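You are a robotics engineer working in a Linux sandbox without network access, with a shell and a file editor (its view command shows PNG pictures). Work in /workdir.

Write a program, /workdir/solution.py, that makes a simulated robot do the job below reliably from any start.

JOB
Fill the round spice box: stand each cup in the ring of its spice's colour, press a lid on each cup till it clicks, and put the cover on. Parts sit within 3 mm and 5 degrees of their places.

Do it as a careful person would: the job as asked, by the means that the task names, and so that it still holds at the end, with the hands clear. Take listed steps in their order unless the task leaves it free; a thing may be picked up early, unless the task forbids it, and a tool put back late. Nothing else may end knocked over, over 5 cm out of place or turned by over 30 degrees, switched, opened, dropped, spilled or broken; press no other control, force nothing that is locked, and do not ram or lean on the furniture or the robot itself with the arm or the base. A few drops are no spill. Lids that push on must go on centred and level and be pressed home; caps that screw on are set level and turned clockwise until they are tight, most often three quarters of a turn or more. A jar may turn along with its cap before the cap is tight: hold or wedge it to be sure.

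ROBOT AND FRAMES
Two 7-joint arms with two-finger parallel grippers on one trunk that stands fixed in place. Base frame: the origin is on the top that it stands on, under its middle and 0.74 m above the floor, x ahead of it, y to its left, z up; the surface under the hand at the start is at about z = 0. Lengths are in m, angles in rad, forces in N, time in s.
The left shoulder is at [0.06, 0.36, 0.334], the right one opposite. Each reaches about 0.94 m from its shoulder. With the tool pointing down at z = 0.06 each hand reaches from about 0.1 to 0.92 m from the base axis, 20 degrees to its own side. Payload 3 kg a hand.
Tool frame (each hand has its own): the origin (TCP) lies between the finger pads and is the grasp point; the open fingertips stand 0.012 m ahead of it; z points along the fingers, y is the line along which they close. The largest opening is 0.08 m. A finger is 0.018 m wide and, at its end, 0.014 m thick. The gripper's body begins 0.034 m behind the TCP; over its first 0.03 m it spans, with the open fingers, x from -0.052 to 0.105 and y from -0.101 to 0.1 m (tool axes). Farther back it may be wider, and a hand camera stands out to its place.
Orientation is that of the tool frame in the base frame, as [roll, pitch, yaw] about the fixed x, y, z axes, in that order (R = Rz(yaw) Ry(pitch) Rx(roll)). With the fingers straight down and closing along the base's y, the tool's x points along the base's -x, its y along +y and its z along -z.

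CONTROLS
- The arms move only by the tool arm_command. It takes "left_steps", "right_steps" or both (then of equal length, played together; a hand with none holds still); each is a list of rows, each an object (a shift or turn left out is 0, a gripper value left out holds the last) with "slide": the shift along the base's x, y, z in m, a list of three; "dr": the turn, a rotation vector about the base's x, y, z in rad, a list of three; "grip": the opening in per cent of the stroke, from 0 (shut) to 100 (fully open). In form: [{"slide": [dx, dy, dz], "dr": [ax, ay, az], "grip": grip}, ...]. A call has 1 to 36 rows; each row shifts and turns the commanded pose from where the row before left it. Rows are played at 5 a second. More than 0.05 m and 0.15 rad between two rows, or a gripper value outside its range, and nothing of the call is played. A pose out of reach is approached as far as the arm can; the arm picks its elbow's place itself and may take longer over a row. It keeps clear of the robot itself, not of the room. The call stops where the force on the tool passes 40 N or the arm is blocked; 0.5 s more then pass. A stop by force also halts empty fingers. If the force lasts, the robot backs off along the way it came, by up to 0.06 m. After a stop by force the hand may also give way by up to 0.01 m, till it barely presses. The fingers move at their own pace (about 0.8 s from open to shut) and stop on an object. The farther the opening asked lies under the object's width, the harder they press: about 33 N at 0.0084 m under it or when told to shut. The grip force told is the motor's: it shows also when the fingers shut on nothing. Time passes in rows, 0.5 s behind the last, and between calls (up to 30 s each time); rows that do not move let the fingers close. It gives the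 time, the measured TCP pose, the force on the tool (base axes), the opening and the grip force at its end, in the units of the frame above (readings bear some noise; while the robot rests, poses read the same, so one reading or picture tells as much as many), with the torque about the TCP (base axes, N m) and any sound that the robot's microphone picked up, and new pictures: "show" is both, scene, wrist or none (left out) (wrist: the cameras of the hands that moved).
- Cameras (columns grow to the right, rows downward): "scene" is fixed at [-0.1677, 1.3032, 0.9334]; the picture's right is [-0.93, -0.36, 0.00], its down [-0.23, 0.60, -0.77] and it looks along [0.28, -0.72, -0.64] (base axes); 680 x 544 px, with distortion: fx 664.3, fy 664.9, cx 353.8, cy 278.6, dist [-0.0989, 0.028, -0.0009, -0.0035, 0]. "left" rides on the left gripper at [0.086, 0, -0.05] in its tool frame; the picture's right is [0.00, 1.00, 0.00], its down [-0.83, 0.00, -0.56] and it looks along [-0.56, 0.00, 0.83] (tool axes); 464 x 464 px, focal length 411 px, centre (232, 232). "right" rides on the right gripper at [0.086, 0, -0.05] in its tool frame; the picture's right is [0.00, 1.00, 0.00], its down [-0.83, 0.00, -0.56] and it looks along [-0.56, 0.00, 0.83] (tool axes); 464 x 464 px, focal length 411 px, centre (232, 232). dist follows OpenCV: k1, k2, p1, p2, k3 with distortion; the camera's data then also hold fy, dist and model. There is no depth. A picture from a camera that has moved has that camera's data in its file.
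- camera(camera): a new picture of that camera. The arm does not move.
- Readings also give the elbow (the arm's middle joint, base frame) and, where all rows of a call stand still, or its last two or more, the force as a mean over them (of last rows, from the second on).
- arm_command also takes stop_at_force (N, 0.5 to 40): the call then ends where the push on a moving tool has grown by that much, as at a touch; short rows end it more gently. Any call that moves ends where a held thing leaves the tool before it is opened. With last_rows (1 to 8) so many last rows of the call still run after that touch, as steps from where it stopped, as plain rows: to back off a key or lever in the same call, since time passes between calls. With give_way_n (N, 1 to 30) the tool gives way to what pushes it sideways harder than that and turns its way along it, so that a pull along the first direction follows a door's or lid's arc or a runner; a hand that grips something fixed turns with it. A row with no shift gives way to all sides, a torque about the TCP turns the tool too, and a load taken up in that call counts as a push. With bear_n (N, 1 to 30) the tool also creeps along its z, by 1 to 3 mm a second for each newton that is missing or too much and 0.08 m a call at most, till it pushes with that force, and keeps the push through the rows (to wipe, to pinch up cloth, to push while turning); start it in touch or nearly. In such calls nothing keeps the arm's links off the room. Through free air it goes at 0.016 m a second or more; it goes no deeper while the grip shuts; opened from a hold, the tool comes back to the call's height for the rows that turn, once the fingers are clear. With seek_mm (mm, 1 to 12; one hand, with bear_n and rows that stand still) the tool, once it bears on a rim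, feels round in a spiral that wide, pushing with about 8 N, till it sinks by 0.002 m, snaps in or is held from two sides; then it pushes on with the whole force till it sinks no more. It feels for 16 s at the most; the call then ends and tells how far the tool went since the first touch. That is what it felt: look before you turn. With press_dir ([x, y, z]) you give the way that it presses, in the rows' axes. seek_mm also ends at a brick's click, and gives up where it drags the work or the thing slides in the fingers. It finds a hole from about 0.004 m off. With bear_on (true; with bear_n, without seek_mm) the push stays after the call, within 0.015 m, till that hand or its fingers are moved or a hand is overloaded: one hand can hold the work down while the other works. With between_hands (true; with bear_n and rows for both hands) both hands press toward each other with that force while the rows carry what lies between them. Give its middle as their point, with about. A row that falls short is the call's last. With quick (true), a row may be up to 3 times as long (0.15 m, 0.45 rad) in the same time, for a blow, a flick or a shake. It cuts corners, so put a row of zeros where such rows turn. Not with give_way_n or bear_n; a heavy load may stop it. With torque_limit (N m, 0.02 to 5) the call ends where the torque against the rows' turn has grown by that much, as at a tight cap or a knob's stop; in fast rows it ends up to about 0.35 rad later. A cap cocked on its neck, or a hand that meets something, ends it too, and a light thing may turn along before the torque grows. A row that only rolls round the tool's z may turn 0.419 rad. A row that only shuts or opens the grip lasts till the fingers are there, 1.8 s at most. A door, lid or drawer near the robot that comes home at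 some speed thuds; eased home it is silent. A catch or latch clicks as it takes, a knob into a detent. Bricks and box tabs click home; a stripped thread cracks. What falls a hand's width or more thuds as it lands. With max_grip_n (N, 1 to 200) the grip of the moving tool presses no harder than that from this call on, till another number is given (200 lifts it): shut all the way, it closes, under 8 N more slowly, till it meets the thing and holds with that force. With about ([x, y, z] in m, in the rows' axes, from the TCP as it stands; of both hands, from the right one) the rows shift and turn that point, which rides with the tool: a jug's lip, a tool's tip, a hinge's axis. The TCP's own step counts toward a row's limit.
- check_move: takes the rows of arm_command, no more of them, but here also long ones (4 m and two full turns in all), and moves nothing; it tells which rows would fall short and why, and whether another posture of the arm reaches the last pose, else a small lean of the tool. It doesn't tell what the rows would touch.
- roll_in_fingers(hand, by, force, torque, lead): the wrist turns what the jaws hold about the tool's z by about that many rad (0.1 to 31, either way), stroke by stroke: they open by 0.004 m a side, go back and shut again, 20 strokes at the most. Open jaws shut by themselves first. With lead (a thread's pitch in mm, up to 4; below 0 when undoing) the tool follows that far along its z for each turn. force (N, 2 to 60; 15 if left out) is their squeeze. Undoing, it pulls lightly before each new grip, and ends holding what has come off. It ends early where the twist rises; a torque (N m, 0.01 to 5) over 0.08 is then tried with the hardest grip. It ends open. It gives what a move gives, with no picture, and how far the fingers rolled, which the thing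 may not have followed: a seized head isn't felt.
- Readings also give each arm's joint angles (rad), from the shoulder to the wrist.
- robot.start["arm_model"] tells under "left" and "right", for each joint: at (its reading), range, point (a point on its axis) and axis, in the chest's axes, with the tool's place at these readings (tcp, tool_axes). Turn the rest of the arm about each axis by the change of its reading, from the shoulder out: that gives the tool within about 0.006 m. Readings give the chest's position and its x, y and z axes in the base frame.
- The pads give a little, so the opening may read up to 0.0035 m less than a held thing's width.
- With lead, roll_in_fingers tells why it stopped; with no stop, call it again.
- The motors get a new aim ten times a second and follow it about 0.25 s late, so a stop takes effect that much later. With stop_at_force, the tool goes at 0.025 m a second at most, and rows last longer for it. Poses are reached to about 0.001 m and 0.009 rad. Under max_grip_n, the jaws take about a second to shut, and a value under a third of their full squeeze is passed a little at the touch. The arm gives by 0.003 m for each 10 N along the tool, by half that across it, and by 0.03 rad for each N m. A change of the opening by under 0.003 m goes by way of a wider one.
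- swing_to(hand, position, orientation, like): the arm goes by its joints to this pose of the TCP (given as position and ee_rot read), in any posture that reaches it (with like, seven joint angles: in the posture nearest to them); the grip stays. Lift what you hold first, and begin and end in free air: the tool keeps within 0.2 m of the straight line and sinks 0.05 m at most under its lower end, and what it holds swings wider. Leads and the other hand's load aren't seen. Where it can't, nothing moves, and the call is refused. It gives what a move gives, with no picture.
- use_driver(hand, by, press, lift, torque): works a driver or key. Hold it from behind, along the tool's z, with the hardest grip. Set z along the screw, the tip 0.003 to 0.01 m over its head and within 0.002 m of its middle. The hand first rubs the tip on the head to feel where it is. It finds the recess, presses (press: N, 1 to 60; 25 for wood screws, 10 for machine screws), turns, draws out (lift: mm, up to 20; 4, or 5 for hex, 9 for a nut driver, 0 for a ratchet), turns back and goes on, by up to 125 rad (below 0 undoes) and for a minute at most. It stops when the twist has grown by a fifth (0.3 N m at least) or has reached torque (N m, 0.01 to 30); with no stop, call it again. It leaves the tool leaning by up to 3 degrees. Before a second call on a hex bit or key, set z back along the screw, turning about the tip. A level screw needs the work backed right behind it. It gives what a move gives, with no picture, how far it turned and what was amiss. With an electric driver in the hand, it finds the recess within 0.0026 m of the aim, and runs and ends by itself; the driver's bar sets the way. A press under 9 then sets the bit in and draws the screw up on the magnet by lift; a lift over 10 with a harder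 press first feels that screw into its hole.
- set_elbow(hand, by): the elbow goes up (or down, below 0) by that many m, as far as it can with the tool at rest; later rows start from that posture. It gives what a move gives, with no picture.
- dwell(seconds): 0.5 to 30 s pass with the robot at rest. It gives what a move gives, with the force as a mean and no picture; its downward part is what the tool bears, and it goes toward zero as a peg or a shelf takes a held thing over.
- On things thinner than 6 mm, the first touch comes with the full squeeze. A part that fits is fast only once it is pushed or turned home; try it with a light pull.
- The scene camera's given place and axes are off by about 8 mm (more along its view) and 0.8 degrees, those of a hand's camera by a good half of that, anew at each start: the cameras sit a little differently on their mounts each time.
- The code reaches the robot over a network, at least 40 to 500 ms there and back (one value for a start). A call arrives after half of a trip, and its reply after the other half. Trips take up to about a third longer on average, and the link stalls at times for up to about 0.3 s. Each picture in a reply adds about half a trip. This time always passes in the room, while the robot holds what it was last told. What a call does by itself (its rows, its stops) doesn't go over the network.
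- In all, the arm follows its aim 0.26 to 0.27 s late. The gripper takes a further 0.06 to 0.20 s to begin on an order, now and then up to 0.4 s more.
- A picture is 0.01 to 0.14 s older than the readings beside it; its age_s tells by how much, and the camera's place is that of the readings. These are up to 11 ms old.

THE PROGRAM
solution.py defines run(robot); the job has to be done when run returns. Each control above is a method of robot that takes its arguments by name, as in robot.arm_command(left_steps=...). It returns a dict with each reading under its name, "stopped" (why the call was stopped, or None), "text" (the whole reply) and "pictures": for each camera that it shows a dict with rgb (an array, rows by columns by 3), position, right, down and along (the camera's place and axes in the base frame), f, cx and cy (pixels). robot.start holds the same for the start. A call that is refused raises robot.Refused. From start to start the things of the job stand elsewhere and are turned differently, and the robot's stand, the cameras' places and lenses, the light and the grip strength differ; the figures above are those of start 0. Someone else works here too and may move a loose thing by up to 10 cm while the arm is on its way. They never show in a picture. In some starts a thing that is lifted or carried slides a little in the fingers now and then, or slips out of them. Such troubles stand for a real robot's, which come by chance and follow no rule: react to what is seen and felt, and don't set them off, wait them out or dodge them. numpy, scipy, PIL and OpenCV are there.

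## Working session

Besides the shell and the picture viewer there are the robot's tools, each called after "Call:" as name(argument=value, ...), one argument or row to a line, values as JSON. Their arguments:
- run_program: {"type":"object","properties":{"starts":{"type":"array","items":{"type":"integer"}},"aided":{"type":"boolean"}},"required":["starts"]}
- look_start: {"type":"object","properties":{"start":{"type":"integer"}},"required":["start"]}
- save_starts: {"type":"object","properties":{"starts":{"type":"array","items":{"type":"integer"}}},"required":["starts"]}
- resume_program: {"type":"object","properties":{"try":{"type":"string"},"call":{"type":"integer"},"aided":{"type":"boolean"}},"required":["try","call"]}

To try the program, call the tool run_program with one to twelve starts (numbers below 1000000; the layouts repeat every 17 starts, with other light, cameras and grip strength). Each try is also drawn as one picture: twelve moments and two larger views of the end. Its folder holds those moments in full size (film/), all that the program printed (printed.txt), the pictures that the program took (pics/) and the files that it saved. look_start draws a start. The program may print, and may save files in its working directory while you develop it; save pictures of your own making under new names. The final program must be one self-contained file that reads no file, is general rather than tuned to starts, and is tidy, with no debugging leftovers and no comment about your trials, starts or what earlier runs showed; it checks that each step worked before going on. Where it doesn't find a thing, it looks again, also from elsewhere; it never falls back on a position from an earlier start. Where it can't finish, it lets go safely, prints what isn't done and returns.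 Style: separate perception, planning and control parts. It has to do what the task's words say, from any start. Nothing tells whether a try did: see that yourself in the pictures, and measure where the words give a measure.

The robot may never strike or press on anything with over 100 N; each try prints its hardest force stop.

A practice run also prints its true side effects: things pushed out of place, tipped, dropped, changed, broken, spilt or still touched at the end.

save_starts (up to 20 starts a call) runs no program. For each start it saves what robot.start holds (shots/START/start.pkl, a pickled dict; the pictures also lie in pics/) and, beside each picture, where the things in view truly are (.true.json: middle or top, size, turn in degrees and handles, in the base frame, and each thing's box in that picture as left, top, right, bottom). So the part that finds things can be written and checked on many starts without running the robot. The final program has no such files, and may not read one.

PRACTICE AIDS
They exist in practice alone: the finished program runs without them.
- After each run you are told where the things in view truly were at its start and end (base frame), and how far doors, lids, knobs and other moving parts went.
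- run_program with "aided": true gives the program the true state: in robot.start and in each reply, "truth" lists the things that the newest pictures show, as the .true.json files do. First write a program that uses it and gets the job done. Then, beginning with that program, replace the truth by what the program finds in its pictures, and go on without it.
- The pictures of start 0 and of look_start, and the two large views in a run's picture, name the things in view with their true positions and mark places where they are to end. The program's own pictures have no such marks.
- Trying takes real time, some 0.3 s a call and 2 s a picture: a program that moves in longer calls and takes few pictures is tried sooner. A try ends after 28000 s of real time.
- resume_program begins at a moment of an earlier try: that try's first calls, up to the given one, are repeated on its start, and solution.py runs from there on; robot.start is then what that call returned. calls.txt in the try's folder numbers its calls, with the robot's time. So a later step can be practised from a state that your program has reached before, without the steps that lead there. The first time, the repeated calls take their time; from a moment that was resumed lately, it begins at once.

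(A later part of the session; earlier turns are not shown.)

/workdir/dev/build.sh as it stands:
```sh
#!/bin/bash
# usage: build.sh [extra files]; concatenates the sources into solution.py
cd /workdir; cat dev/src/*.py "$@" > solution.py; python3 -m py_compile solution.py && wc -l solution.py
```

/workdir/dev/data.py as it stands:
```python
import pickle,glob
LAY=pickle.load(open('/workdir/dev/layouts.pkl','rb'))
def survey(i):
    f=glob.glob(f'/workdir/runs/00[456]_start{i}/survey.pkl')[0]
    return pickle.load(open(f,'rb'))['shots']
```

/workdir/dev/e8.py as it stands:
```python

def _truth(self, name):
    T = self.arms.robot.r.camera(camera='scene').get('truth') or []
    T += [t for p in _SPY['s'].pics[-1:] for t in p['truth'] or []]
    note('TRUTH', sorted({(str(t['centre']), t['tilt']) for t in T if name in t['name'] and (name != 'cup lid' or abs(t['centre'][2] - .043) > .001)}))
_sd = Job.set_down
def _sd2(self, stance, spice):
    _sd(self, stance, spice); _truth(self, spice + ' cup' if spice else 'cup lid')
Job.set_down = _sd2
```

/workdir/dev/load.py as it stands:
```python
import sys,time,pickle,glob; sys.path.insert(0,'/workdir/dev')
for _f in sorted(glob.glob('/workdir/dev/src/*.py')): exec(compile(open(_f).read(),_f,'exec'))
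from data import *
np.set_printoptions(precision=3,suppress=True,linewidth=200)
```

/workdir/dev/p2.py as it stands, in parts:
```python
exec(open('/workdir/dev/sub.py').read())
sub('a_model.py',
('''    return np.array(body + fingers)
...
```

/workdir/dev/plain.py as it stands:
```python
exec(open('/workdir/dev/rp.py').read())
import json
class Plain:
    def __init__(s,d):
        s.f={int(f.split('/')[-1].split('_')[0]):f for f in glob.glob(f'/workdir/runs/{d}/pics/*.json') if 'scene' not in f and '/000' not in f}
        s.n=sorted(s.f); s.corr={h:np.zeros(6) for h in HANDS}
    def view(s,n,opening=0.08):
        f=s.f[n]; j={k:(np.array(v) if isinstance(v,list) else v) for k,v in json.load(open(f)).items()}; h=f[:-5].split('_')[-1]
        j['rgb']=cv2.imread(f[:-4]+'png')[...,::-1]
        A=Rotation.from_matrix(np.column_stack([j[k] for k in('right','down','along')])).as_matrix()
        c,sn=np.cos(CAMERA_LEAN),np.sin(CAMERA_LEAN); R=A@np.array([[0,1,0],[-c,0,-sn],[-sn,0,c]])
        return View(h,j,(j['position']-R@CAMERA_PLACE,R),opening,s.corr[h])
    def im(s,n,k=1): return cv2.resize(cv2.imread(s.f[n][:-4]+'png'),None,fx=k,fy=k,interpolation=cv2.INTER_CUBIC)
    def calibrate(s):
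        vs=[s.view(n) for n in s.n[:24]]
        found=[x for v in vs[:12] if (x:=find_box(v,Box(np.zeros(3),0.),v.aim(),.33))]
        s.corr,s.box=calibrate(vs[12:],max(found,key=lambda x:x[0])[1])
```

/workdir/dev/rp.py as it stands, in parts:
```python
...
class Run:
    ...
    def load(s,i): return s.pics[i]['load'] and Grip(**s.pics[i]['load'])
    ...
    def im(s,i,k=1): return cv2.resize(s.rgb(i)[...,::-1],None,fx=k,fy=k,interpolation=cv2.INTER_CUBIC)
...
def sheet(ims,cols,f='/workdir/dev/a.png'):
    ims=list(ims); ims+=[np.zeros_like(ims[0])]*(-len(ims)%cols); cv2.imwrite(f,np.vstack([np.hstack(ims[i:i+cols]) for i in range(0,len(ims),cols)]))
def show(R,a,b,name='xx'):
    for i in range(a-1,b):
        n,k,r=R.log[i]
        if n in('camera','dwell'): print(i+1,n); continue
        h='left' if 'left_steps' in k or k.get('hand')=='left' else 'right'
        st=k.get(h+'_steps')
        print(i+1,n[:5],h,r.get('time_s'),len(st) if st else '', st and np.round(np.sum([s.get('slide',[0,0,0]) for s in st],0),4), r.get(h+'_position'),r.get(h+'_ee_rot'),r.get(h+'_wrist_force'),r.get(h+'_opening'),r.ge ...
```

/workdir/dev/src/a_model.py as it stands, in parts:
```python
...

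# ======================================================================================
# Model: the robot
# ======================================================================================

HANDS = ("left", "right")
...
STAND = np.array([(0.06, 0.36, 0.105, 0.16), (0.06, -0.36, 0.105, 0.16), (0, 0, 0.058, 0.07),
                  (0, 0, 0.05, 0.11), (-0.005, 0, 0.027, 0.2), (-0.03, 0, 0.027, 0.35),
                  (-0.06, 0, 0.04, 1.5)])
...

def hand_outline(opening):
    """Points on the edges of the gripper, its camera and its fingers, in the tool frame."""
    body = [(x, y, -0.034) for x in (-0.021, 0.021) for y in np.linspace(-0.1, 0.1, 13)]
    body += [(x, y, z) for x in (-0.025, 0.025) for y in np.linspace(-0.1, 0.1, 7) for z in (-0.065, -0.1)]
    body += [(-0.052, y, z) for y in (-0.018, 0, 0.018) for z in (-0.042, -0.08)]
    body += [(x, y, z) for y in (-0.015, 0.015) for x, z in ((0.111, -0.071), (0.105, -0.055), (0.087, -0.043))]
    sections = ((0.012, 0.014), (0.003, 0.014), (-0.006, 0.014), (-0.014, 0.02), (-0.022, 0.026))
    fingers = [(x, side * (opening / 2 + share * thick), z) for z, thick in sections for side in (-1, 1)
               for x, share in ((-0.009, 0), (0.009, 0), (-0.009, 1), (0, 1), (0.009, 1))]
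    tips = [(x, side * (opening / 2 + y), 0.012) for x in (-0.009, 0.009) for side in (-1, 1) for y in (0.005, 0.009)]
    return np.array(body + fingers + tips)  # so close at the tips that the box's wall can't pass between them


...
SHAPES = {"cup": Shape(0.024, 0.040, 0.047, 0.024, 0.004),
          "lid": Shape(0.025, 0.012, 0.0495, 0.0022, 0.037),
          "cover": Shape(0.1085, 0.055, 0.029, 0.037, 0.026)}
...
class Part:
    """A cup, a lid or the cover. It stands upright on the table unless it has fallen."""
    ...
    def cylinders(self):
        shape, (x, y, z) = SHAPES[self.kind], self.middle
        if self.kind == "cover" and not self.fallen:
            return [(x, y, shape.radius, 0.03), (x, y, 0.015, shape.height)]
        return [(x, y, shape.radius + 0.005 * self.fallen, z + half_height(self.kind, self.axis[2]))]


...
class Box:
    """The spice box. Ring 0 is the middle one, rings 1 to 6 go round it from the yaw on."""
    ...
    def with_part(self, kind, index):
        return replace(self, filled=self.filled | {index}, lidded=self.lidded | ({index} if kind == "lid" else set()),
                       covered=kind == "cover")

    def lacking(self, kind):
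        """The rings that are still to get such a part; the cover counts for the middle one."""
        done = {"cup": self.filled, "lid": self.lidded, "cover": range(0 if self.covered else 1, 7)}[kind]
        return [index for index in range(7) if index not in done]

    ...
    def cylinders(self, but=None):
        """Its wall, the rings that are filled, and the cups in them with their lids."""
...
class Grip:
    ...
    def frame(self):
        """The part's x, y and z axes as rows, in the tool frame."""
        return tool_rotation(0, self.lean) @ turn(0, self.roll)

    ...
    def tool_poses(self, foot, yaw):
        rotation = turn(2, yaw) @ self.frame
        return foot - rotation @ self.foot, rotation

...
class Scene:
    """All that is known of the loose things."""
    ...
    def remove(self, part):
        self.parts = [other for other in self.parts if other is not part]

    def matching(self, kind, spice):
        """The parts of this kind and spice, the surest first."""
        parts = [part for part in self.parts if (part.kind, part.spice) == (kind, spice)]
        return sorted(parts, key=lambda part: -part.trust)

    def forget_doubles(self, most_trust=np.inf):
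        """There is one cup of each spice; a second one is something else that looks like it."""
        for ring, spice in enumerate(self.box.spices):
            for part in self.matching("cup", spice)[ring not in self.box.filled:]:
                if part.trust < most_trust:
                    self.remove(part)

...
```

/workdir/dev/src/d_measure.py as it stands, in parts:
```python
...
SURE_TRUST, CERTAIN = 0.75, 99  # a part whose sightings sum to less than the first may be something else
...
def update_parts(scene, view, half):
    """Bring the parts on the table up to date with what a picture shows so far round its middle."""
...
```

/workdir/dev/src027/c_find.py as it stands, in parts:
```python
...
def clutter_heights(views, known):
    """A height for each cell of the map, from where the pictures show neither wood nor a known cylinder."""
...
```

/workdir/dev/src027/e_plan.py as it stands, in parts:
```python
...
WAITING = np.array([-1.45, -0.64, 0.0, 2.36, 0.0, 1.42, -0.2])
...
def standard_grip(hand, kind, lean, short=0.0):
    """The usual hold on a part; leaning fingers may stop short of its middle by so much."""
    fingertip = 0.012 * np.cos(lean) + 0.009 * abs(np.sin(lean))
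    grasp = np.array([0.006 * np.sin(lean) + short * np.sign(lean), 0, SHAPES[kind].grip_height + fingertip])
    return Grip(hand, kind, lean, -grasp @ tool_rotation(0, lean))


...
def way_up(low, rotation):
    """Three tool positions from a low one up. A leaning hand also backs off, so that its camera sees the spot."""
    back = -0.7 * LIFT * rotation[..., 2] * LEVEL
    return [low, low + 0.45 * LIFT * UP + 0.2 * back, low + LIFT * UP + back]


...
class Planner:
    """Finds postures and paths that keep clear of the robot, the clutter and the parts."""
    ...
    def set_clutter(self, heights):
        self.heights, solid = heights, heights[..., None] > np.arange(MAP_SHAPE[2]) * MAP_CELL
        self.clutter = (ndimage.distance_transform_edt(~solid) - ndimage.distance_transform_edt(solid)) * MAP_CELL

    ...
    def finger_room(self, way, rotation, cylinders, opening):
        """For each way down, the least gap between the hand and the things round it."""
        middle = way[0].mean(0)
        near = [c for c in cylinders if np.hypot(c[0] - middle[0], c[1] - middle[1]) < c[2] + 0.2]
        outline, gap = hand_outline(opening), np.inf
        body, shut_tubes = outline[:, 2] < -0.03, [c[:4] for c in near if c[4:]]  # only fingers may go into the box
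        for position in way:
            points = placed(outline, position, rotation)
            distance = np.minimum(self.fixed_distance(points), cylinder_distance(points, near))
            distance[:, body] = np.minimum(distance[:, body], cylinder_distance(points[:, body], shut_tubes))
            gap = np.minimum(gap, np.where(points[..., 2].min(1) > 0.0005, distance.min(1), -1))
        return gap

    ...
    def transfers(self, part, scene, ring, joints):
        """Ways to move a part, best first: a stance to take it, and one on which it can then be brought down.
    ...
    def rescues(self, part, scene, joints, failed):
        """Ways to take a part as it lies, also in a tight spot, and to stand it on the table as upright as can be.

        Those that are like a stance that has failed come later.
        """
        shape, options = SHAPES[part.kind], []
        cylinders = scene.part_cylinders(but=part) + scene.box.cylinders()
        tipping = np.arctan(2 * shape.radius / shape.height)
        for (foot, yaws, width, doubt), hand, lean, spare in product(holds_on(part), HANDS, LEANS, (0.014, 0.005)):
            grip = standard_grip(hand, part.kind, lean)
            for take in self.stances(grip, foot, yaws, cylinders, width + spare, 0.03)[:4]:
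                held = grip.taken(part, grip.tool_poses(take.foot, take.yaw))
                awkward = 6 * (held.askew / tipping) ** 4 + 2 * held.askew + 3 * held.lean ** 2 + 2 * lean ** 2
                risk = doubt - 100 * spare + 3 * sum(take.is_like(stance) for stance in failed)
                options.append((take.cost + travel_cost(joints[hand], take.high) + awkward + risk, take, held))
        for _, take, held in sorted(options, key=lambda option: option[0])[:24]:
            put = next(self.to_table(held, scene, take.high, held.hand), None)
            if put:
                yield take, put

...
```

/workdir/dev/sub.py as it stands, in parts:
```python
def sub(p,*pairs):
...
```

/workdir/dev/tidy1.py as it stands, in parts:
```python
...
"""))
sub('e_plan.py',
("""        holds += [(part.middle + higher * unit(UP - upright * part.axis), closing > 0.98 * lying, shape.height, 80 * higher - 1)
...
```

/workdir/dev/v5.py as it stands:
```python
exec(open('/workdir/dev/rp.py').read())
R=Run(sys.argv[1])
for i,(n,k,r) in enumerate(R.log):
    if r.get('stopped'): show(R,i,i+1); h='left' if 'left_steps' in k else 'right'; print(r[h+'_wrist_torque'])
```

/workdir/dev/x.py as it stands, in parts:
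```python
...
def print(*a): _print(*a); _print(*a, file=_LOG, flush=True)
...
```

```bash
cd /workdir; ls runs/031_start25; python3 dev/v5.py 031_start25 | cut -c1-200 | sed -n '1,9p;40,48p'; cat > dev/v7.py <<'E'
exec(open('/workdir/dev/rp.py').read())
R=Run('031_start25'); sheet([R.im(i) for i in (11,12,13)],3)
g=standard_grip('right','lid',.75); low,rot=g.tool_poses(np.array([.5136,-.0644,0]),2.62); print(low,way_up(low,rot))
show(R,53,60)
E
python3 dev/v7.py
```

```text
calls.txt
film
film.png
notes.txt
pics
printed.txt
solution.py
spy.pkl
56 arm_c right 1271.9 4 [ 0.025 -0.015 -0.037] [0.5039, -0.0592, 0.0551] [3.14, -0.75, -0.522] [0.0, -0.7, 1.0] 0.0638 [1.691, 0.815, -0.946, 2.327, -0.567, 0.215, -1.11]   []
57 arm_c right 1274.0 3 [ 0.006 -0.003 -0.034] [0.5094, -0.0618, 0.0301] [3.14, -0.749, -0.523] [1.3, 0.8, 0.5] 0.0638 [1.642, 0.883, -0.904, 2.29, -0.56, 0.176, -1.084] stopped in row 3 (right hand):
[0.0, 0.11, -0.08]
73 arm_c right 1303.2 4 [ 0.025 -0.014 -0.037] [0.504, -0.0581, 0.0547] [3.14, -0.749, -0.524] [0.2, 0.6, 0.2] 0.0638 [1.693, 0.819, -0.946, 2.323, -0.552, 0.215, -1.121]   []
74 arm_c right 1305.2 3 [ 0.006 -0.004 -0.034] [0.5093, -0.0625, 0.0303] [3.14, -0.747, -0.524] [-0.2, 0.2, -0.1] 0.0638 [1.646, 0.887, -0.908, 2.293, -0.546, 0.173, -1.094] stopped in row 3 (right ha
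[0.02, 0.01, -0.02]
91 arm_c right 1336.3 4 [ 0.025 -0.015 -0.037] [0.5024, -0.0591, 0.0553] [3.138, -0.751, -0.52] [0.2, 0.2, 0.1] 0.0637 [1.698, 0.815, -0.951, 2.33, -0.562, 0.211, -1.114]   []
92 arm_c right 1338.3 3 [ 0.008 -0.003 -0.034] [0.5097, -0.0617, 0.0304] [3.14, -0.749, -0.522] [-0.7, 0.2, -0.5] 0.0637 [1.646, 0.885, -0.908, 2.292, -0.555, 0.175, -1.089] stopped in row 3 (right ha
[-0.01, 0.03, -0.01]
277 arm_c right 1684.1 4 [ 0.025 -0.014 -0.037] [0.5045, -0.0588, 0.0558] [-3.14, -0.749, -0.524] [0.2, -0.2, 0.5] 0.064 [1.702, 0.826, -0.955, 2.33, -0.529, 0.204, -1.138]   []
278 arm_c right 1686.1 3 [ 0.006 -0.003 -0.035] [0.5084, -0.0608, 0.0311] [-3.14, -0.747, -0.524] [0.2, -0.3, 0.3] 0.064 [1.658, 0.89, -0.913, 2.299, -0.522, 0.169, -1.112] stopped in row 3 (right han
[0.01, 0.06, -0.03]
301 arm_c left 1729.0 4 [ 0.028 -0.    -0.037] [0.5031, -0.0642, 0.0552] [-3.141, -0.75, 0.001] [0.5, 0.1, 0.1] 0.0641 [1.682, 0.923, -0.942, 2.126, -0.887, -0.045, -1.117]   []
302 arm_c left 1730.7 3 [ 0.007  0.    -0.034] [0.5064, -0.0635, 0.0375] [3.141, -0.747, 0.002] [-0.2, 0.8, 1.7] 0.0641 [1.662, 0.977, -0.93, 2.098, -0.878, -0.072, -1.096] stopped in row 3 (left hand
[0.0, 0.08, -0.04]
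323 arm_c right 1776.8 4 [ 0.025 -0.015 -0.037] [0.5033, -0.0585, 0.0541] [3.141, -0.752, -0.526] [0.7, 0.3, -0.2] 0.0638 [1.703, 0.829, -0.951, 2.327, -0.536, 0.208, -1.126]   []
324 arm_c right 1778.8 3 [ 0.006 -0.004 -0.033] [0.5091, -0.0616, 0.0302] [3.141, -0.75, -0.526] [0.4, 0.5, 0.2] 0.0638 [1.656, 0.894, -0.911, 2.295, -0.531, 0.171, -1.103] stopped in row 3 (right han
[-0.01, 0.07, -0.02]
[ 0.51  -0.062  0.017] [array([ 0.51 , -0.062,  0.017]), array([ 0.504, -0.059,  0.051]), array([ 0.479, -0.045,  0.092])]
53 swing right 1266.9  None [0.4262, -0.0521, 0.1169] [-2.978, -0.38, -1.126] [0.8, -0.2, 0.2] 0.0681 [1.562, 0.286, -0.773, 2.473, -0.471, 0.483, -0.817]   []
54 swing right 1268.4  None [0.4789, -0.044, 0.0918] [3.142, -0.75, -0.524] [-0.2, -0.2, 0.9] 0.0681 [1.819, 0.702, -1.018, 2.377, -0.571, 0.311, -1.124]   []
55 arm_c right 1269.4 1 [0 0 0] [0.4787, -0.0442, 0.0918] [3.14, -0.75, -0.522] [-0.3, 0.5, -0.2] 0.0638 [1.817, 0.7, -1.016, 2.377, -0.571, 0.312, -1.126]   []
56 arm_c right 1271.9 4 [ 0.025 -0.015 -0.037] [0.5039, -0.0592, 0.0551] [3.14, -0.75, -0.522] [0.0, -0.7, 1.0] 0.0638 [1.691, 0.815, -0.946, 2.327, -0.567, 0.215, -1.11]   []
57 arm_c right 1274.0 3 [ 0.006 -0.003 -0.034] [0.5094, -0.0618, 0.0301] [3.14, -0.749, -0.523] [1.3, 0.8, 0.5] 0.0638 [1.642, 0.883, -0.904, 2.29, -0.56, 0.176, -1.084] stopped in row 3 (right hand): the force on the tool changed by as muc  []
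58 arm_c right 1278.0 8 [-0.031  0.018  0.075] [0.4779, -0.0426, 0.1046] [3.14, -0.749, -0.522] [-0.5, -0.2, -0.7] 0.0638 [1.827, 0.651, -1.031, 2.381, -0.611, 0.347, -1.115]   []
59 swing right 1279.8  None [0.4701, 0.0796, 0.278] [-2.927, -0.237, -1.178] [0.6, -0.3, -0.1] 0.0638 [1.428, 0.208, -0.562, 2.019, -0.258, 0.876, -0.953]   []
60 swing right 1281.4  None [0.5094, -0.0537, 0.3136] [3.138, -0.494, -1.173] [-0.5, 0.9, 0.2] 0.0638 [1.068, 0.106, -0.333, 2.0, -0.452, 1.251, -1.045]   []
```

View /workdir/dev/a.png

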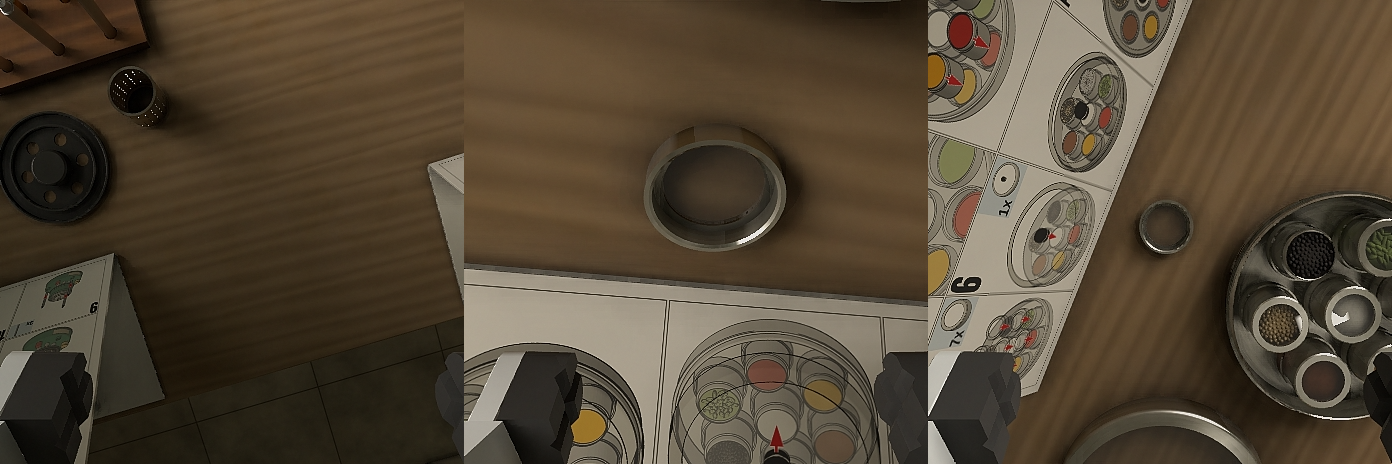

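```bash
cd /workdir; ls -lt dev/t*.py | head -12; cat dev/tp7.py | head -60; echo ----; cat dev/tp3.py | head -60; echo; cat dev/mock.py | head -80
```

```text
-rw-r--r-- 1 agent agent 19646 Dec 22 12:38 dev/tidy1.py
-rw-r--r-- 1 agent agent  1216 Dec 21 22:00 dev/t7.py
-rw-r--r-- 1 agent agent  1113 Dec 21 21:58 dev/t6.py
-rw-r--r-- 1 agent agent   530 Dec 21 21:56 dev/t5.py
-rw-r--r-- 1 agent agent   987 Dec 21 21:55 dev/t4.py
-rw-r--r-- 1 agent agent  1536 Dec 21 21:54 dev/t3.py
-rw-r--r-- 1 agent agent   232 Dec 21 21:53 dev/t1.py
-rw-r--r-- 1 agent agent  1028 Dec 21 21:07 dev/t2.py
-rw-r--r-- 1 agent agent  1246 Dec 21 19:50 dev/tm5.py
-rw-r--r-- 1 agent agent  4520 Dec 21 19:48 dev/tm3.py
-rw-r--r-- 1 agent agent   951 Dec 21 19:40 dev/tm4.py
-rw-r--r-- 1 agent agent  1663 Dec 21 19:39 dev/tm1.py
import sys,time,pickle; sys.path.insert(0,'dev')
for f in ('a_model','b_see','c_find'): exec(open(f'dev/src/{f}.py').read())
from data import *
np.set_printoptions(precision=3,suppress=True,linewidth=200)
ims=[]; H={}
for i in range(int(sys.argv[1]),17,2):
    t0=time.time()
    V=[View(s['hand'],s['pic'],0.08,np.zeros(6)) for s in survey(i)]; T=LAY[i]
    boxes=[b for v in V if (b:=find_box(v,Box(np.zeros(3),0),v.aim(),0.42))]
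    sc,box=max(boxes,key=lambda b:b[0]); tb=[t for t in T if t['name']=='round spice box'][0]
    parts=[]
    for s,p in sorted([f for v in V for f in find_parts(v,v.aim(),0.42)],key=lambda f:-f[0]):
        if np.linalg.norm(p.foot-box.centre)<BOX_RADIUS: continue
        m=[q for q in parts if q[1].name==p.name and np.linalg.norm(q[1].foot-p.foot)<0.025]
        if m: m[0][2]+=1
        else: parts.append([s,p,1])
    used=set(); msg=[]
    for s,p,n in parts:
        nm={'cover':'box cover','lid':'cup lid'}.get(p.name,p.name)
        j=[j for j,t in enumerate(T) if t['name']==nm and np.linalg.norm(p.foot[:2]-t['centre'][:2])<0.015]
        if j: used.update(j)
        else: msg.append(('FP',p.name,round(s,2),n,p.foot))
    msg+=[('miss',t['name'],t['centre']) for j,t in enumerate(T) if j not in used and ('cup' in t['name'] or 'cover' in t['name'])]
    k=box.spices.index('cardamom')
    print(i,len(boxes),np.round([b[0] for b in boxes],1),(box.centre[:2]-tb['centre'][:2]),round(np.degrees(wrap(box.yaw+(k-1)*np.pi/3-np.radians(tb['yaw']))),1),msg,round(time.time()-t0))
    parts.sort(key=lambda q:-q[0]*q[2]); parts=[q for n,q in enumerate(parts) if sum(r[1].name==q[1].name for r in parts[:n])<(7 if q[1].kind=='lid' else 1)]
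    h=clutter_heights(V,[c for _,p,_ in parts for c in p.cylinders()]+[(*box.centre[:2],BOX_RADIUS,BOX_HEIGHT)]+list(STAND)); H[i]=h
    im=cv2.cvtColor(cv2.resize((h*900).clip(0,255).astype(np.uint8),None,fx=2,fy=2,interpolation=0),cv2.COLOR_GRAY2BGR)
    for t in T:
        c=((np.array(t['centre'])-MAP_CORNER)/0.005).astype(int)
        if t['name']!='leaflet': cv2.circle(im,(int(c[1]),int(c[0])),max(1,int(t['size'][0]/0.01)),(0,255,0) if 'cup' in t['name'] or 'box' in t['name'] else (0,0,255),1)
    cv2.putText(im,str(i),(5,60),0,0.7,(0,255,255),1); cv2.imwrite(f'dev/h{i:02d}.png',im[40:210])
pickle.dump(H,open(f'dev/heights{sys.argv[1]}.pkl','wb'))
----
import pickle,numpy as np,collections
np.set_printoptions(precision=2,suppress=True,linewidth=200)
out=pickle.load(open('dev/cand.pkl','rb'))
def f(c): return np.array([c[0]-c[1],c[2]-c[1],c[1]])
D=collections.defaultdict(list)
for o in out:
    if o['kind']=='cup' and o['shows'] and o['s']>0.42: D[o['name']].append(np.r_[f(o['inner']-o['out']),f(o['out'])])
for n in sorted(D):
    A=np.array(D[n]); print(f'{n:24s}',len(A),np.nanmedian(A,0),np.nanmin(A,0),np.nanmax(A,0))
for o in out:
    if o['kind']=='lid' and o['shows'] and o['name']=='cup lid' and o['s']<0.8: print(o['i'],round(o['s'],2),o['p'],o['inner'],o['ring'])

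import sys,pickle,time,numpy as np,cv2
sys.path.insert(0,'/workdir'); import solution as S
from scipy.spatial.transform import Rotation
class Mock:
    class Refused(Exception): pass
    def __init__(s,d,drop):
        D=pickle.load(open(f'/workdir/runs/{d}/spy.pkl','rb')); s.pics=D['pics']; s.st=dict(D['log'][0][2]); s.st['stopped']=None; s.st['heard']=None; s.start=dict(s.st); s.n=0; s.drop=drop; s.grasps=0
    def out(s,**k): s.n+=1; return dict(s.st,**k)
    def dwell(s,seconds): return s.out()
    def swing_to(s,hand,position,like,orientation):
        s.st.update({hand+'_position':position,hand+'_ee_rot':orientation,hand+'_joint angles':like})
        if s.job.load and s.grasps in s.drop: s.st[s.job.load.hand+'_opening']=0
        return s.out()
    def arm_command(s,stop_at_force=None,bear_n=None,press_dir=None,**k):
        (key,rows),=k.items(); h=key.split('_')[0]; assert 1<=len(rows)<=36
        for r in rows:
            assert np.linalg.norm(r.get('slide',[0]))<=.05 and np.linalg.norm(r.get('dr',[0]))<=.15
            s.st[h+'_position']=(np.array(s.st[h+'_position'])+r.get('slide',0)).tolist()
            if 'grip' in r:
                s.st[h+'_opening']=r['grip']*.0008 or S.SHAPES[s.kind].grip_width; s.grasps+=not r['grip']
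        if stop_at_force==3 and s.job.load:
            s.st[h+'_position'][2]+=.004; return s.out(stopped='touch',heard='snap' if s.kind=='lid' else None)
        return s.out()
    def camera(s,camera):
        R=Rotation.from_euler('xyz',s.st[camera+'_ee_rot']).as_matrix(); c=s.st[camera+'_position']+R@S.CAMERA_PLACE; b=s.job.scene.box
        n=len(b.filled)+len(b.lidded) if b else 0
        p=min(s.pics,key=lambda p:np.linalg.norm(p['pic']['position']-c)+.1*np.abs(p['tool'][1]-R).max()+(p['hand']!=camera)*.1+.03*abs(n-(len(p['box']['filled'])+len(p['box']['lidded']) if p['box'] else 0))+.1*(bool(p['load'])!=bool(s.job.load)))
        return s.out(pictures={camera:dict(p['pic'],rgb=cv2.imdecode(p['pic']['rgb'],1))})
m=Mock(sys.argv[1],eval(sys.argv[2])); job=m.job=S.Job(m); t0=time.time()
_fit=job.fit
def fit(kind,ring):
    m.kind=kind; print(round(time.time()-t0),'fit',kind,ring,flush=True); _fit(kind,ring); job.scene.box=job.scene.box.with_part(kind,ring)
job.fit=fit; S.ATTEMPTS=2; S.MOST_SEARCHES=2
_g=S.FallenPartSearch.guesses; S.FallenPartSearch.guesses=lambda s,c:_g(s,1500)
hit=set()
def tr(f,e,a):
    if not f.f_code.co_filename.endswith('solution.py'): return None
    hit.add(f.f_lineno); return tr
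sys.settrace(tr); job.work(); sys.settrace(None); pickle.dump(hit,open(f'hit_{sys.argv[1]}.pk','wb')); print('calls',m.n)
```

```bash
cd /workdir; cat > dev/p3.py <<'E'
exec(open('/workdir/dev/sub.py').read())
sub('a_model.py',
(('def hand_outline','\n\n# ======================================================================================\n# Model: the things'),
'''def hand_outline(opening, spacing=0.035):
    """Points on the edges of the gripper and its camera, at most so far apart, and on its fingers; tool frame."""
    def along(start, end):
        return np.linspace(start, end, int(np.linalg.norm(np.subtract(end, start)) / spacing) + 2)

    flank = np.vstack([along((0.021, -0.034), (0.025, -0.065))[:-1], along((0.025, -0.065), (0.025, -0.099))])
    camera = np.vstack([along((0.087, -0.043), (0.105, -0.055))[:-1], along((0.105, -0.055), (0.111, -0.071))])
    profiles = ((flank, 0.1), (flank * (-1, 1), 0.1), (camera, 0.015), (along((-0.052, -0.042), (-0.052, -0.08)), 0.018))
    body = [(x, y, z) for profile, half_width in profiles for x, z in profile for y in along(-half_width, half_width)]
    sections = ((0.012, 0.014), (0.003, 0.014), (-0.006, 0.014), (-0.014, 0.02), (-0.022, 0.026))
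    fingers = [(x, side * (opening / 2 + share * thick), z) for z, thick in sections for side in (-1, 1)
               for x, share in ((-0.009, 0), (0.009, 0), (-0.009, 1), (0, 1), (0.009, 1))]
    tips = [(x, side * (opening / 2 + y), 0.012) for x in (-0.009, 0.009) for side in (-1, 1) for y in (0.005, 0.009)]
    return np.array(body + fingers + tips)  # so close at the tips that the box's wall can't pass between them
'''))
sub('e_plan.py',
('''        outline, gap = hand_outline(opening), np.inf
''','''        outline, gap = hand_outline(opening, 0.011), np.inf
'''),
('''+ 3 * sum(take.is_like''','''+ 8 * sum(take.is_like'''))
E
python3 dev/p3.py; cat > dev/v8.py <<'E'
exec(open('/workdir/dev/plain.py').read())
import os
out={}
for st in range(100+int(sys.argv[1]),117,2):
    d=glob.glob(f'/workdir/runs/02[78]_start{st}')[0].split('/')[-1]; f=f'/workdir/dev/sc{st}.pkl'
    if not os.path.exists(f):
        P=Plain(d); P.calibrate(); sc=Scene(P.box,[]); vs=[P.view(n) for n in P.n[:12]]
        for v in vs: update_parts(sc,v,.33)
        sc.forget_doubles(SURE_TRUST); pickle.dump((vars(sc.box),[vars(p) for p in sc.parts],clutter_heights(vs,sc.cylinders()+list(STAND))),open(f,'wb'))
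    b,ps,h=pickle.load(open(f,'rb')); pl=Planner(); pl.set_clutter(h)
    old={}; exec(open('/workdir/dev/src027/a_model.py').read(),old); new=hand_outline; res=[]
    for hand_outline in (lambda o,s=0:old['hand_outline'](o),new):
        sc=Scene(Box(**b),[Part(**p) for p in ps]); t=time.time(); r=[]
        for kind in SHAPES:
            for ring in sc.box.lacking(kind):
                m=sc.matching(kind,sc.box.spices[ring] if kind=='cup' else '')
                if m:
                    x=next(pl.transfers(m[0],sc,ring,{h:WAITING for h in HANDS}),None); sc.remove(m[0])
                    r.append((kind,ring,x and (x[0].grip.hand[0],x[0].grip.lean,round(float(x[0].cost),1),x[1].on_box,round(float(x[1].cost),1))))
                sc.box=sc.box.with_part(kind,ring)
        res.append((r,round(time.time()-t)))
    print(st,len(res[1][0]),res[0][1],res[1][1],[(a,b[2]) for a,b in zip(res[0][0],res[1][0]) if not b[2] or not a[2] or a[2][3]!=b[2][3] or b[2][2]+b[2][4]>a[2][2]+a[2][4]+.4],flush=True)
print(len(hand_outline(.05)),len(hand_outline(.05,.011)),len(old['hand_outline'](.05)))
E
export OMP_NUM_THREADS=1; python3 dev/v8.py 0 > dev/m_a.txt 2>&1 & python3 dev/v8.py 1 > dev/m_b.txt 2>&1; wait; cat dev/m_a.txt dev/m_b.txt
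```

```text
100 15 20 28 []
102 15 19 29 []
104 15 19 27 []
106 15 18 29 []
108 15 19 30 []
110 15 18 29 []
112 15 18 27 []
114 15 19 29 [(('lid', 2, ('l', 0.86, 2.2, False, 1.1)), ('l', 0.86, 2.9, False, 1.1))]
116 15 18 28 []
115 423 116
101 15 20 29 []
103 15 18 26 []
105 15 19 29 [(('lid', 3, ('l', 0.6, 0.7, False, 0.1)), ('l', 0.45, 0.9, True, 2.4))]
107 15 17 31 []
109 15 18 27 []
111 15 19 30 []
113 15 21 31 []
115 15 19 30 []
115 423 116
```

```bash
cd /workdir; echo "ROUNDS = 1" > dev/e11.py; dev/build.sh dev/x.py dev/e8.py dev/e10.py dev/e11.py
```

```text
2179 solution.py
```

Call:
resume_program(
  try="024_start25",
  call=643,
  aided=true,
)

```text
start 25: the program ran to its end; ended at 1690 s after 280 calls; force stops 0; side effects: none; picture: runs/032_start25/film.png
truly, at the start (base frame, m): round spice box middle [0.335, -0.06, 0.018], turned -90.0 degrees; salt cup middle [0.249, -0.285, 0.02], turned 42.0 degrees; turmeric cup middle [0.197, -0.419, 0.02], turned -65.0 degrees; chilli cup middle [0.49, -0.182, 0.02], turned 9.0 degrees; cardamom cup middle [0.335, -0.303, 0.02], turned 102.0 degrees; pepper cup middle [0.466, -0.38, 0.02], turned 99.0 degrees; coriander cup middle [0.312, -0.209, 0.02], turned 85.0 degrees; cinnamon cup middle [0.476, -0.257, 0.02], turned 180.0 degrees; box cover middle [0.409, 0.194, 0.028], turned 86.0 degrees; cup lid middle [0.169, -0.23, 0.006], turned -15.0 degrees; cup lid middle [0.315, -0.433, 0.006], turned -49.0 degrees; cup lid middle [0.168, 0.133, 0.006], turned 113.0 degrees; cup lid middle [0.129, -0.085, 0.006], turned -69.0 degrees; cup lid middle [0.249, 0.388, 0.006], turned 11.0 degrees; cup lid middle [0.245, 0.293, 0.006], turned 100.0 degrees; cup lid middle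 [0.171, 0.27, 0.006], turned 11.0 degrees
truly, at the end (base frame, m): round spice box middle [0.337, -0.059, 0.018], turned -90.0 degrees; salt cup middle [0.337, -0.059, 0.024], turned 42.0 degrees; turmeric cup middle [0.282, -0.027, 0.024], turned -88.0 degrees; chilli cup middle [0.281, -0.091, 0.024], turned 52.0 degrees; cardamom cup middle [0.336, -0.123, 0.024], turned 109.0 degrees; pepper cup middle [0.391, -0.092, 0.024], turned 33.0 degrees; coriander cup middle [0.392, -0.027, 0.024], turned 48.0 degrees; cinnamon cup middle [0.336, 0.005, 0.024], turned -128.0 degrees; box cover middle [0.336, -0.06, 0.054], turned 65.0 degrees; cup lid middle [0.392, -0.027, 0.043], turned 113.0 degrees; cup lid middle [0.391, -0.092, 0.043], turned -55.0 degrees; cup lid middle [0.336, 0.005, 0.043], turned 75.0 degrees; cup lid middle [0.281, -0.091, 0.043], turned -47.0 degrees; cup lid middle [0.337, -0.059, 0.043], turned 64.0 degrees; cup lid middle [0.336, -0.123, 0.043], turned -170.0 degrees; cup lid middle [0.282, -0.027, 0.043], turned 79.0 degrees
truly, parts that move: brown mailer right lid wing turns from 90 (shut) to 0 (open) degrees: 0 at the start, 0 to 0 on the way, 0 at the end
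lid: it lies upside down
lid: it lies upside down
lid: it isn't where it was seen
Done.
real 472 cpu 78
```

```bash
cd /workdir; cat runs/032_start25/notes.txt | cut -c1-230
```

```text
  1237.3 #45 p11 survey 12  cover(0.407,0.194 t2.2)  lid(0.515,-0.059 t2.6)
  1237.3 #45 p11 state Box(centre=array([ 0.33, -0.06,  0.  ]), yaw=0.5256640075239088, spices=('salt', 'coriander', 'cinnamon', 'turmeric', 'chilli', 'cardamom', 'pepper'), filled=frozenset({0, 1, 2, 3, 4, 5, 6}), lidded=frozense
  1237.3 #45 p11 TRUTH [('[0.513, -0.064, 0.006]', 180)]
  1237.3 #45 p11 take  lid(0.515,-0.059 t2.6) [right lean -0.15 yaw 0.26 at [0.515, -0.059, 0.0] c0.5 m0.72] [right lean -0.15 yaw 5.76 at [0.39, -0.092, 0.037] c1.5 m0.39]
  1255.8 #51 p12 upturned? fix(0.5144,-0.0641 s0.36 v1.00) fix(0.5135,-0.0643 s0.61 v1.00)
lid: it lies upside down
  1255.8 #51 p12 take  lid(0.514,-0.064 t99.0) [right lean -0.15 yaw 6.02 at [0.514, -0.064, 0.0] c1.4 m0.77] [right lean 0.80 yaw 1.70 at [0.46, -0.22, 0.0] c0.4 m0.69]
  1267.0 #57 p12 at grasp [-0.1  -0.29 -0.01]
  1268.7 #58 p12 closed 0.0494
  1289.4 #68 p13 TRUTH [('[0.455, -0.182, 0.099]', 125), ('[0.457, -0.234, 0.006]', 180)]
  1294.7 #73 p14 looked  lid(0.458,-0.236 t0.9)
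  1294.7 #73 p14 take  lid(0.458,-0.236 t0.9) [right lean 0.00 yaw 6.02 at [0.458, -0.236, 0.0] c0.1 m0.43] [right lean 0.00 yaw 0.53 at [0.39, -0.092, 0.037] c1.2 m0.41]
  1301.2 #77 p15 upturned? fix(0.4550,-0.2344 s0.37 v1.00) fix(0.4577,-0.2342 s0.63 v1.00)
lid: it lies upside down
  1301.2 #77 p15 take  lid(0.458,-0.234 t99.0) [right lean 0.86 yaw 1.70 at [0.458, -0.234, 0.0] c1.4 m0.69] [right lean -0.70 yaw 1.96 at [0.46, -0.36, 0.0] c0.1 m0.66]
  1319.3 #87 p15 at grasp [-0.94  0.48 -0.17]
  1320.9 #88 p15 closed 0.0489
  1347.2 #103 p16 TRUTH [('[0.467, -0.357, 0.025]', 90), ('[0.473, -0.391, 0.1]', 91)]
  1352.1 #107 p17 looked
  1396.4 #143 p28 new spots
  1426.3 #155 p32 fallen?  lid(0.469,-0.363 t0.5) [ 0.47 -0.36  0.03] [-0.39  0.92  0.01] 0.5194064881413154
  1426.3 #155 p32 take  lid(0.469,-0.363 t99.0) [left lean 0.60 yaw 2.09 at [0.467, -0.357, 0.019] c0.1 m0.57] [left lean -0.50 yaw 2.62 at [0.3, -0.26, 0.0] c0.2 m0.64]
  1472.3 #166 p32 at grasp [ 0.01  0.28 -0.17]
  1473.9 #167 p32 closed 0.0491
  1495.0 #178 p33 TRUTH [('[0.298, -0.258, 0.006]', 0), ('[0.321, -0.272, 0.092]', 28)]
  1508.1 #185 p34 looked  lid(0.298,-0.259 t0.8)
  1508.1 #185 p34 take  lid(0.298,-0.259 t0.8) [left lean 0.00 yaw 5.24 at [0.298, -0.259, 0.0] c0.1 m0.90] [left lean 0.00 yaw 5.76 at [0.39, -0.092, 0.037] c1.2 m0.87]
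  1525.1 #193 p35 upturned? fix(0.2983,-0.2593 s0.72 v1.00) fix(0.2980,-0.2587 s0.35 v1.00)
  1525.1 #193 p35 place fix(0.2983,-0.2593 s0.72 v1.00) [ 0.63 -0.55  0.  ]
  1528.7 #196 p36 place fix(0.2986,-0.2570 s0.01 v1.00) [0.32 2.23 0.  ]
lid: it isn't where it was seen
  1546.0 #204 p37 looked  lid(0.252,-0.297 t0.8)
  1546.0 #204 p37 take  lid(0.252,-0.297 t0.8) [left lean -0.15 yaw 4.19 at [0.252, -0.297, 0.0] c0.1 m0.83] [left lean -0.15 yaw 5.76 at [0.39, -0.092, 0.037] c1.4 m0.78]
  1561.9 #212 p38 upturned? fix(0.2513,-0.2973 s0.74 v1.00) fix(0.2517,-0.2967 s0.26 v1.00)
  1561.9 #212 p38 place fix(0.2513,-0.2973 s0.74 v1.00) [-0.31 -0.47  0.  ]
  1566.3 #215 p39 place fix(0.2512,-0.2974 s0.69 v1.00) [ 0.   -0.06  0.  ]
  1569.6 #218 p40 place fix(0.2501,-0.2982 s0.57 v1.00) [-1.09 -0.88  0.  ]
  1572.7 #221 p40 at grasp [-0.21 -0.85 -0.51]
  1574.4 #222 p40 closed 0.0497
  1580.9 #227 p41 held [0. 0. 0.] 0.0 0.59
  1580.9 #227 p41 seat fix(0.3913,-0.0924 s0.73 v0.92) [-0.09 -0.46  0.  ]
  1580.9 #227 p41 box [ 1.26 -0.62  0.  ]
  1586.5 #230 p41 entry [-0.04 -0.03 10.7 ]
  1588.8 #231 p41 pushed [ 0.18  0.3  -0.  ] 1 [-0.2  0.4  0.4] True
  1596.4 #236 p42 seated fix(0.3912,-0.0926 s0.72 v1.00) [-0.16 -0.62  0.  ] 0.25
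  1596.4 #236 p42 take  cover(0.408,0.193 t4.5) [left lean 0.15 yaw 6.15 at [0.408, 0.193, 0.0] c0.4 m0.38] [left lean 0.15 yaw 5.75 at [0.336, -0.06, 0.026] c0.4 m0.76]
  1603.6 #240 p43 place fix(0.4089,0.1936 s0.61 v0.60) [0.96 0.77 0.  ]
  1607.2 #243 p44 place fix(0.4097,0.1936 s0.62 v0.32) [0.81 0.   0.  ]
  1610.5 #246 p45 place fix(0.4101,0.1938 s0.59 v0.18) [1.26 0.13 0.  ]
  1611.9 #247 p45 at grasp [ 0.1  -0.37  0.5 ]
  1613.5 #248 p45 closed 0.0293
  1618.3 #252 p46 held [0. 0. 0.] 0.0 0.72
  1618.3 #252 p46 seat fix(0.3375,-0.0595 s0.57 v1.00) [0.91 0.09 0.  ]
  1618.3 #252 p46 box [0.2 0.6 0. ]
  1622.0 #253 p46 entry [-0.04 -0.15 12.5 ]
  1625.0 #254 p46 pushed [-0.21  0.2   0.1 ] 0 [ 0.7  0.8 -3. ] True
  1631.4 #255 p46 worked [ 0.06  0.05 -0.  ] [ 0.3 -0.8  0.3]
  1632.4 #256 p46 pushed [-0.04  0.15 -0.  ] 0 [ 0.1 -0.3 -3.7] True
  1665.5 #273 p50 fallen?  cover(0.336,-0.060 t0.7) [ 0.34 -0.06  0.05] [0. 0. 1.] 0.7406702922963398
Done.
real 472 cpu 78
```

```bash
cd /workdir && python3 dev/final.py; wc -l solution.py; ls dev dev/src; cat dev/final.py
```

```text
unused ['_', '__init__']
undefined set()
2086 lines; 1 long
2085 solution.py
dev:
a.png
b.png
base.py
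build.sh
bundle.pkl
bundle2.pkl
cal012.npy
cal013.pkl
cand.pkl
cov.py
data.py
drops.py
e1.py
e10.py
e11.py
e2.py
e3.py
e4.py
e5.py
e6.py
e7.py
e8.py
e9.py
edge.pkl
edges.py
final.py
final027.py
fl.py
h00.png
h01.png
h02.png
h03.png
h04.png
h05.png
h06.png
h07.png
h08.png
h09.png
h10.png
h11.png
h12.png
h13.png
h14.png
h15.png
h16.png
heights0.pkl
heights1.pkl
held.pkl
hit_019_start12.pk
hit_023_start30.pk
kin.py
lay.py
layouts.pkl
load.py
m0.png
m1.py
m12.png
m16.png
m2.py
m3.py
m4.png
m4.py
m5.py
m8.png
m_a.txt
m_b.txt
mkres.py
mock.py
mont.py
nat.py
o0.png
o1.png
o13.png
o2.png
o3.png
o4.png
o5.png
o6.png
o7.png
p1.py
p2.py
p3.py
plain.py
q.py
q2.py
rp.py
s1.py
s10.py
s11.py
s114.pkl
s12.py
s13.py
s14.py
s15.py
s2.py
s3.py
s4.py
s5.py
s6.py
s7.py
s8.py
s9.py
sc100.pkl
sc101.pkl
sc102.pkl
sc103.pkl
sc104.pkl
sc105.pkl
sc106.pkl
sc107.pkl
sc108.pkl
sc109.pkl
sc110.pkl
sc111.pkl
sc112.pkl
sc113.pkl
sc114.pkl
sc115.pkl
sc116.pkl
src
src019
src022
src023
src024
src026
src027
sub.py
t1.py
t2.py
t3.py
t4.py
t5.py
t6.py
t7.py
tidy1.py
tile.py
tk.py
tm1.py
tm2.py
tm3.py
tm4.py
tm5.py
tp1.py
tp2.py
tp3.py
tp4.py
tp5.py
tp6.py
tp7.py
tq.py
tr.pkl
two.sh
u1.py
u2.py
u3.py
u4.py
u5.py
u6.py
u7.py
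v1.py
v2.py
v3.py
v4.py
v5.py
v6.py
v7.py
v8.py
x.py

dev/src:
a_model.py
b_see.py
c_find.py
d_measure.py
e_plan.py
f_ctl.py
g_job.py
import glob,re,ast,collections
src=''.join(open(f).read() for f in sorted(glob.glob('/workdir/dev/src/*.py')))
src=''.join(l for l in src.splitlines(True) if not re.match(r'\s*note\(',l))
assert 'note(' not in src
tree=ast.parse(src); open('/workdir/solution.py','w').write(src)
uses=collections.Counter()
for n in ast.walk(tree):
    if isinstance(n,ast.Name) and isinstance(n.ctx,ast.Load): uses[n.id]+=1
    if isinstance(n,ast.Attribute) and isinstance(n.ctx,ast.Load): uses[n.attr]+=1
defs=set()
for n in ast.walk(tree):
    if isinstance(n,(ast.FunctionDef,ast.ClassDef)): defs.add(n.name)
    if isinstance(n,ast.Name) and isinstance(n.ctx,ast.Store): defs.add(n.id)
    if isinstance(n,ast.Attribute) and isinstance(n.ctx,ast.Store): defs.add(n.attr)
    if isinstance(n,ast.alias): defs.add(n.asname or n.name)
    if isinstance(n,ast.arg): defs.add(n.arg)
    if isinstance(n,ast.ExceptHandler) and n.name: defs.add(n.name)
print('unused',sorted(d for d in defs if not uses[d]))
import builtins
print('undefined',{n.id for n in ast.walk(tree) if isinstance(n,ast.Name)}-defs-set(dir(builtins)))
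for f in ast.walk(tree):
    if isinstance(f,ast.FunctionDef):
        ld={n.id for n in ast.walk(f) if isinstance(n,ast.Name) and isinstance(n.ctx,ast.Load)}
        st={n.id for n in ast.walk(f) if isinstance(n,ast.Name) and isinstance(n.ctx,ast.Store)}|{a.arg for a in f.args.args}
        if st-ld-{'_','self'}: print(' local unused',f.name,st-ld-{'_','self'})
L=src.split('\n'); print(len(L),'lines;',sum(len(l)>120 for l in L),'long')
```

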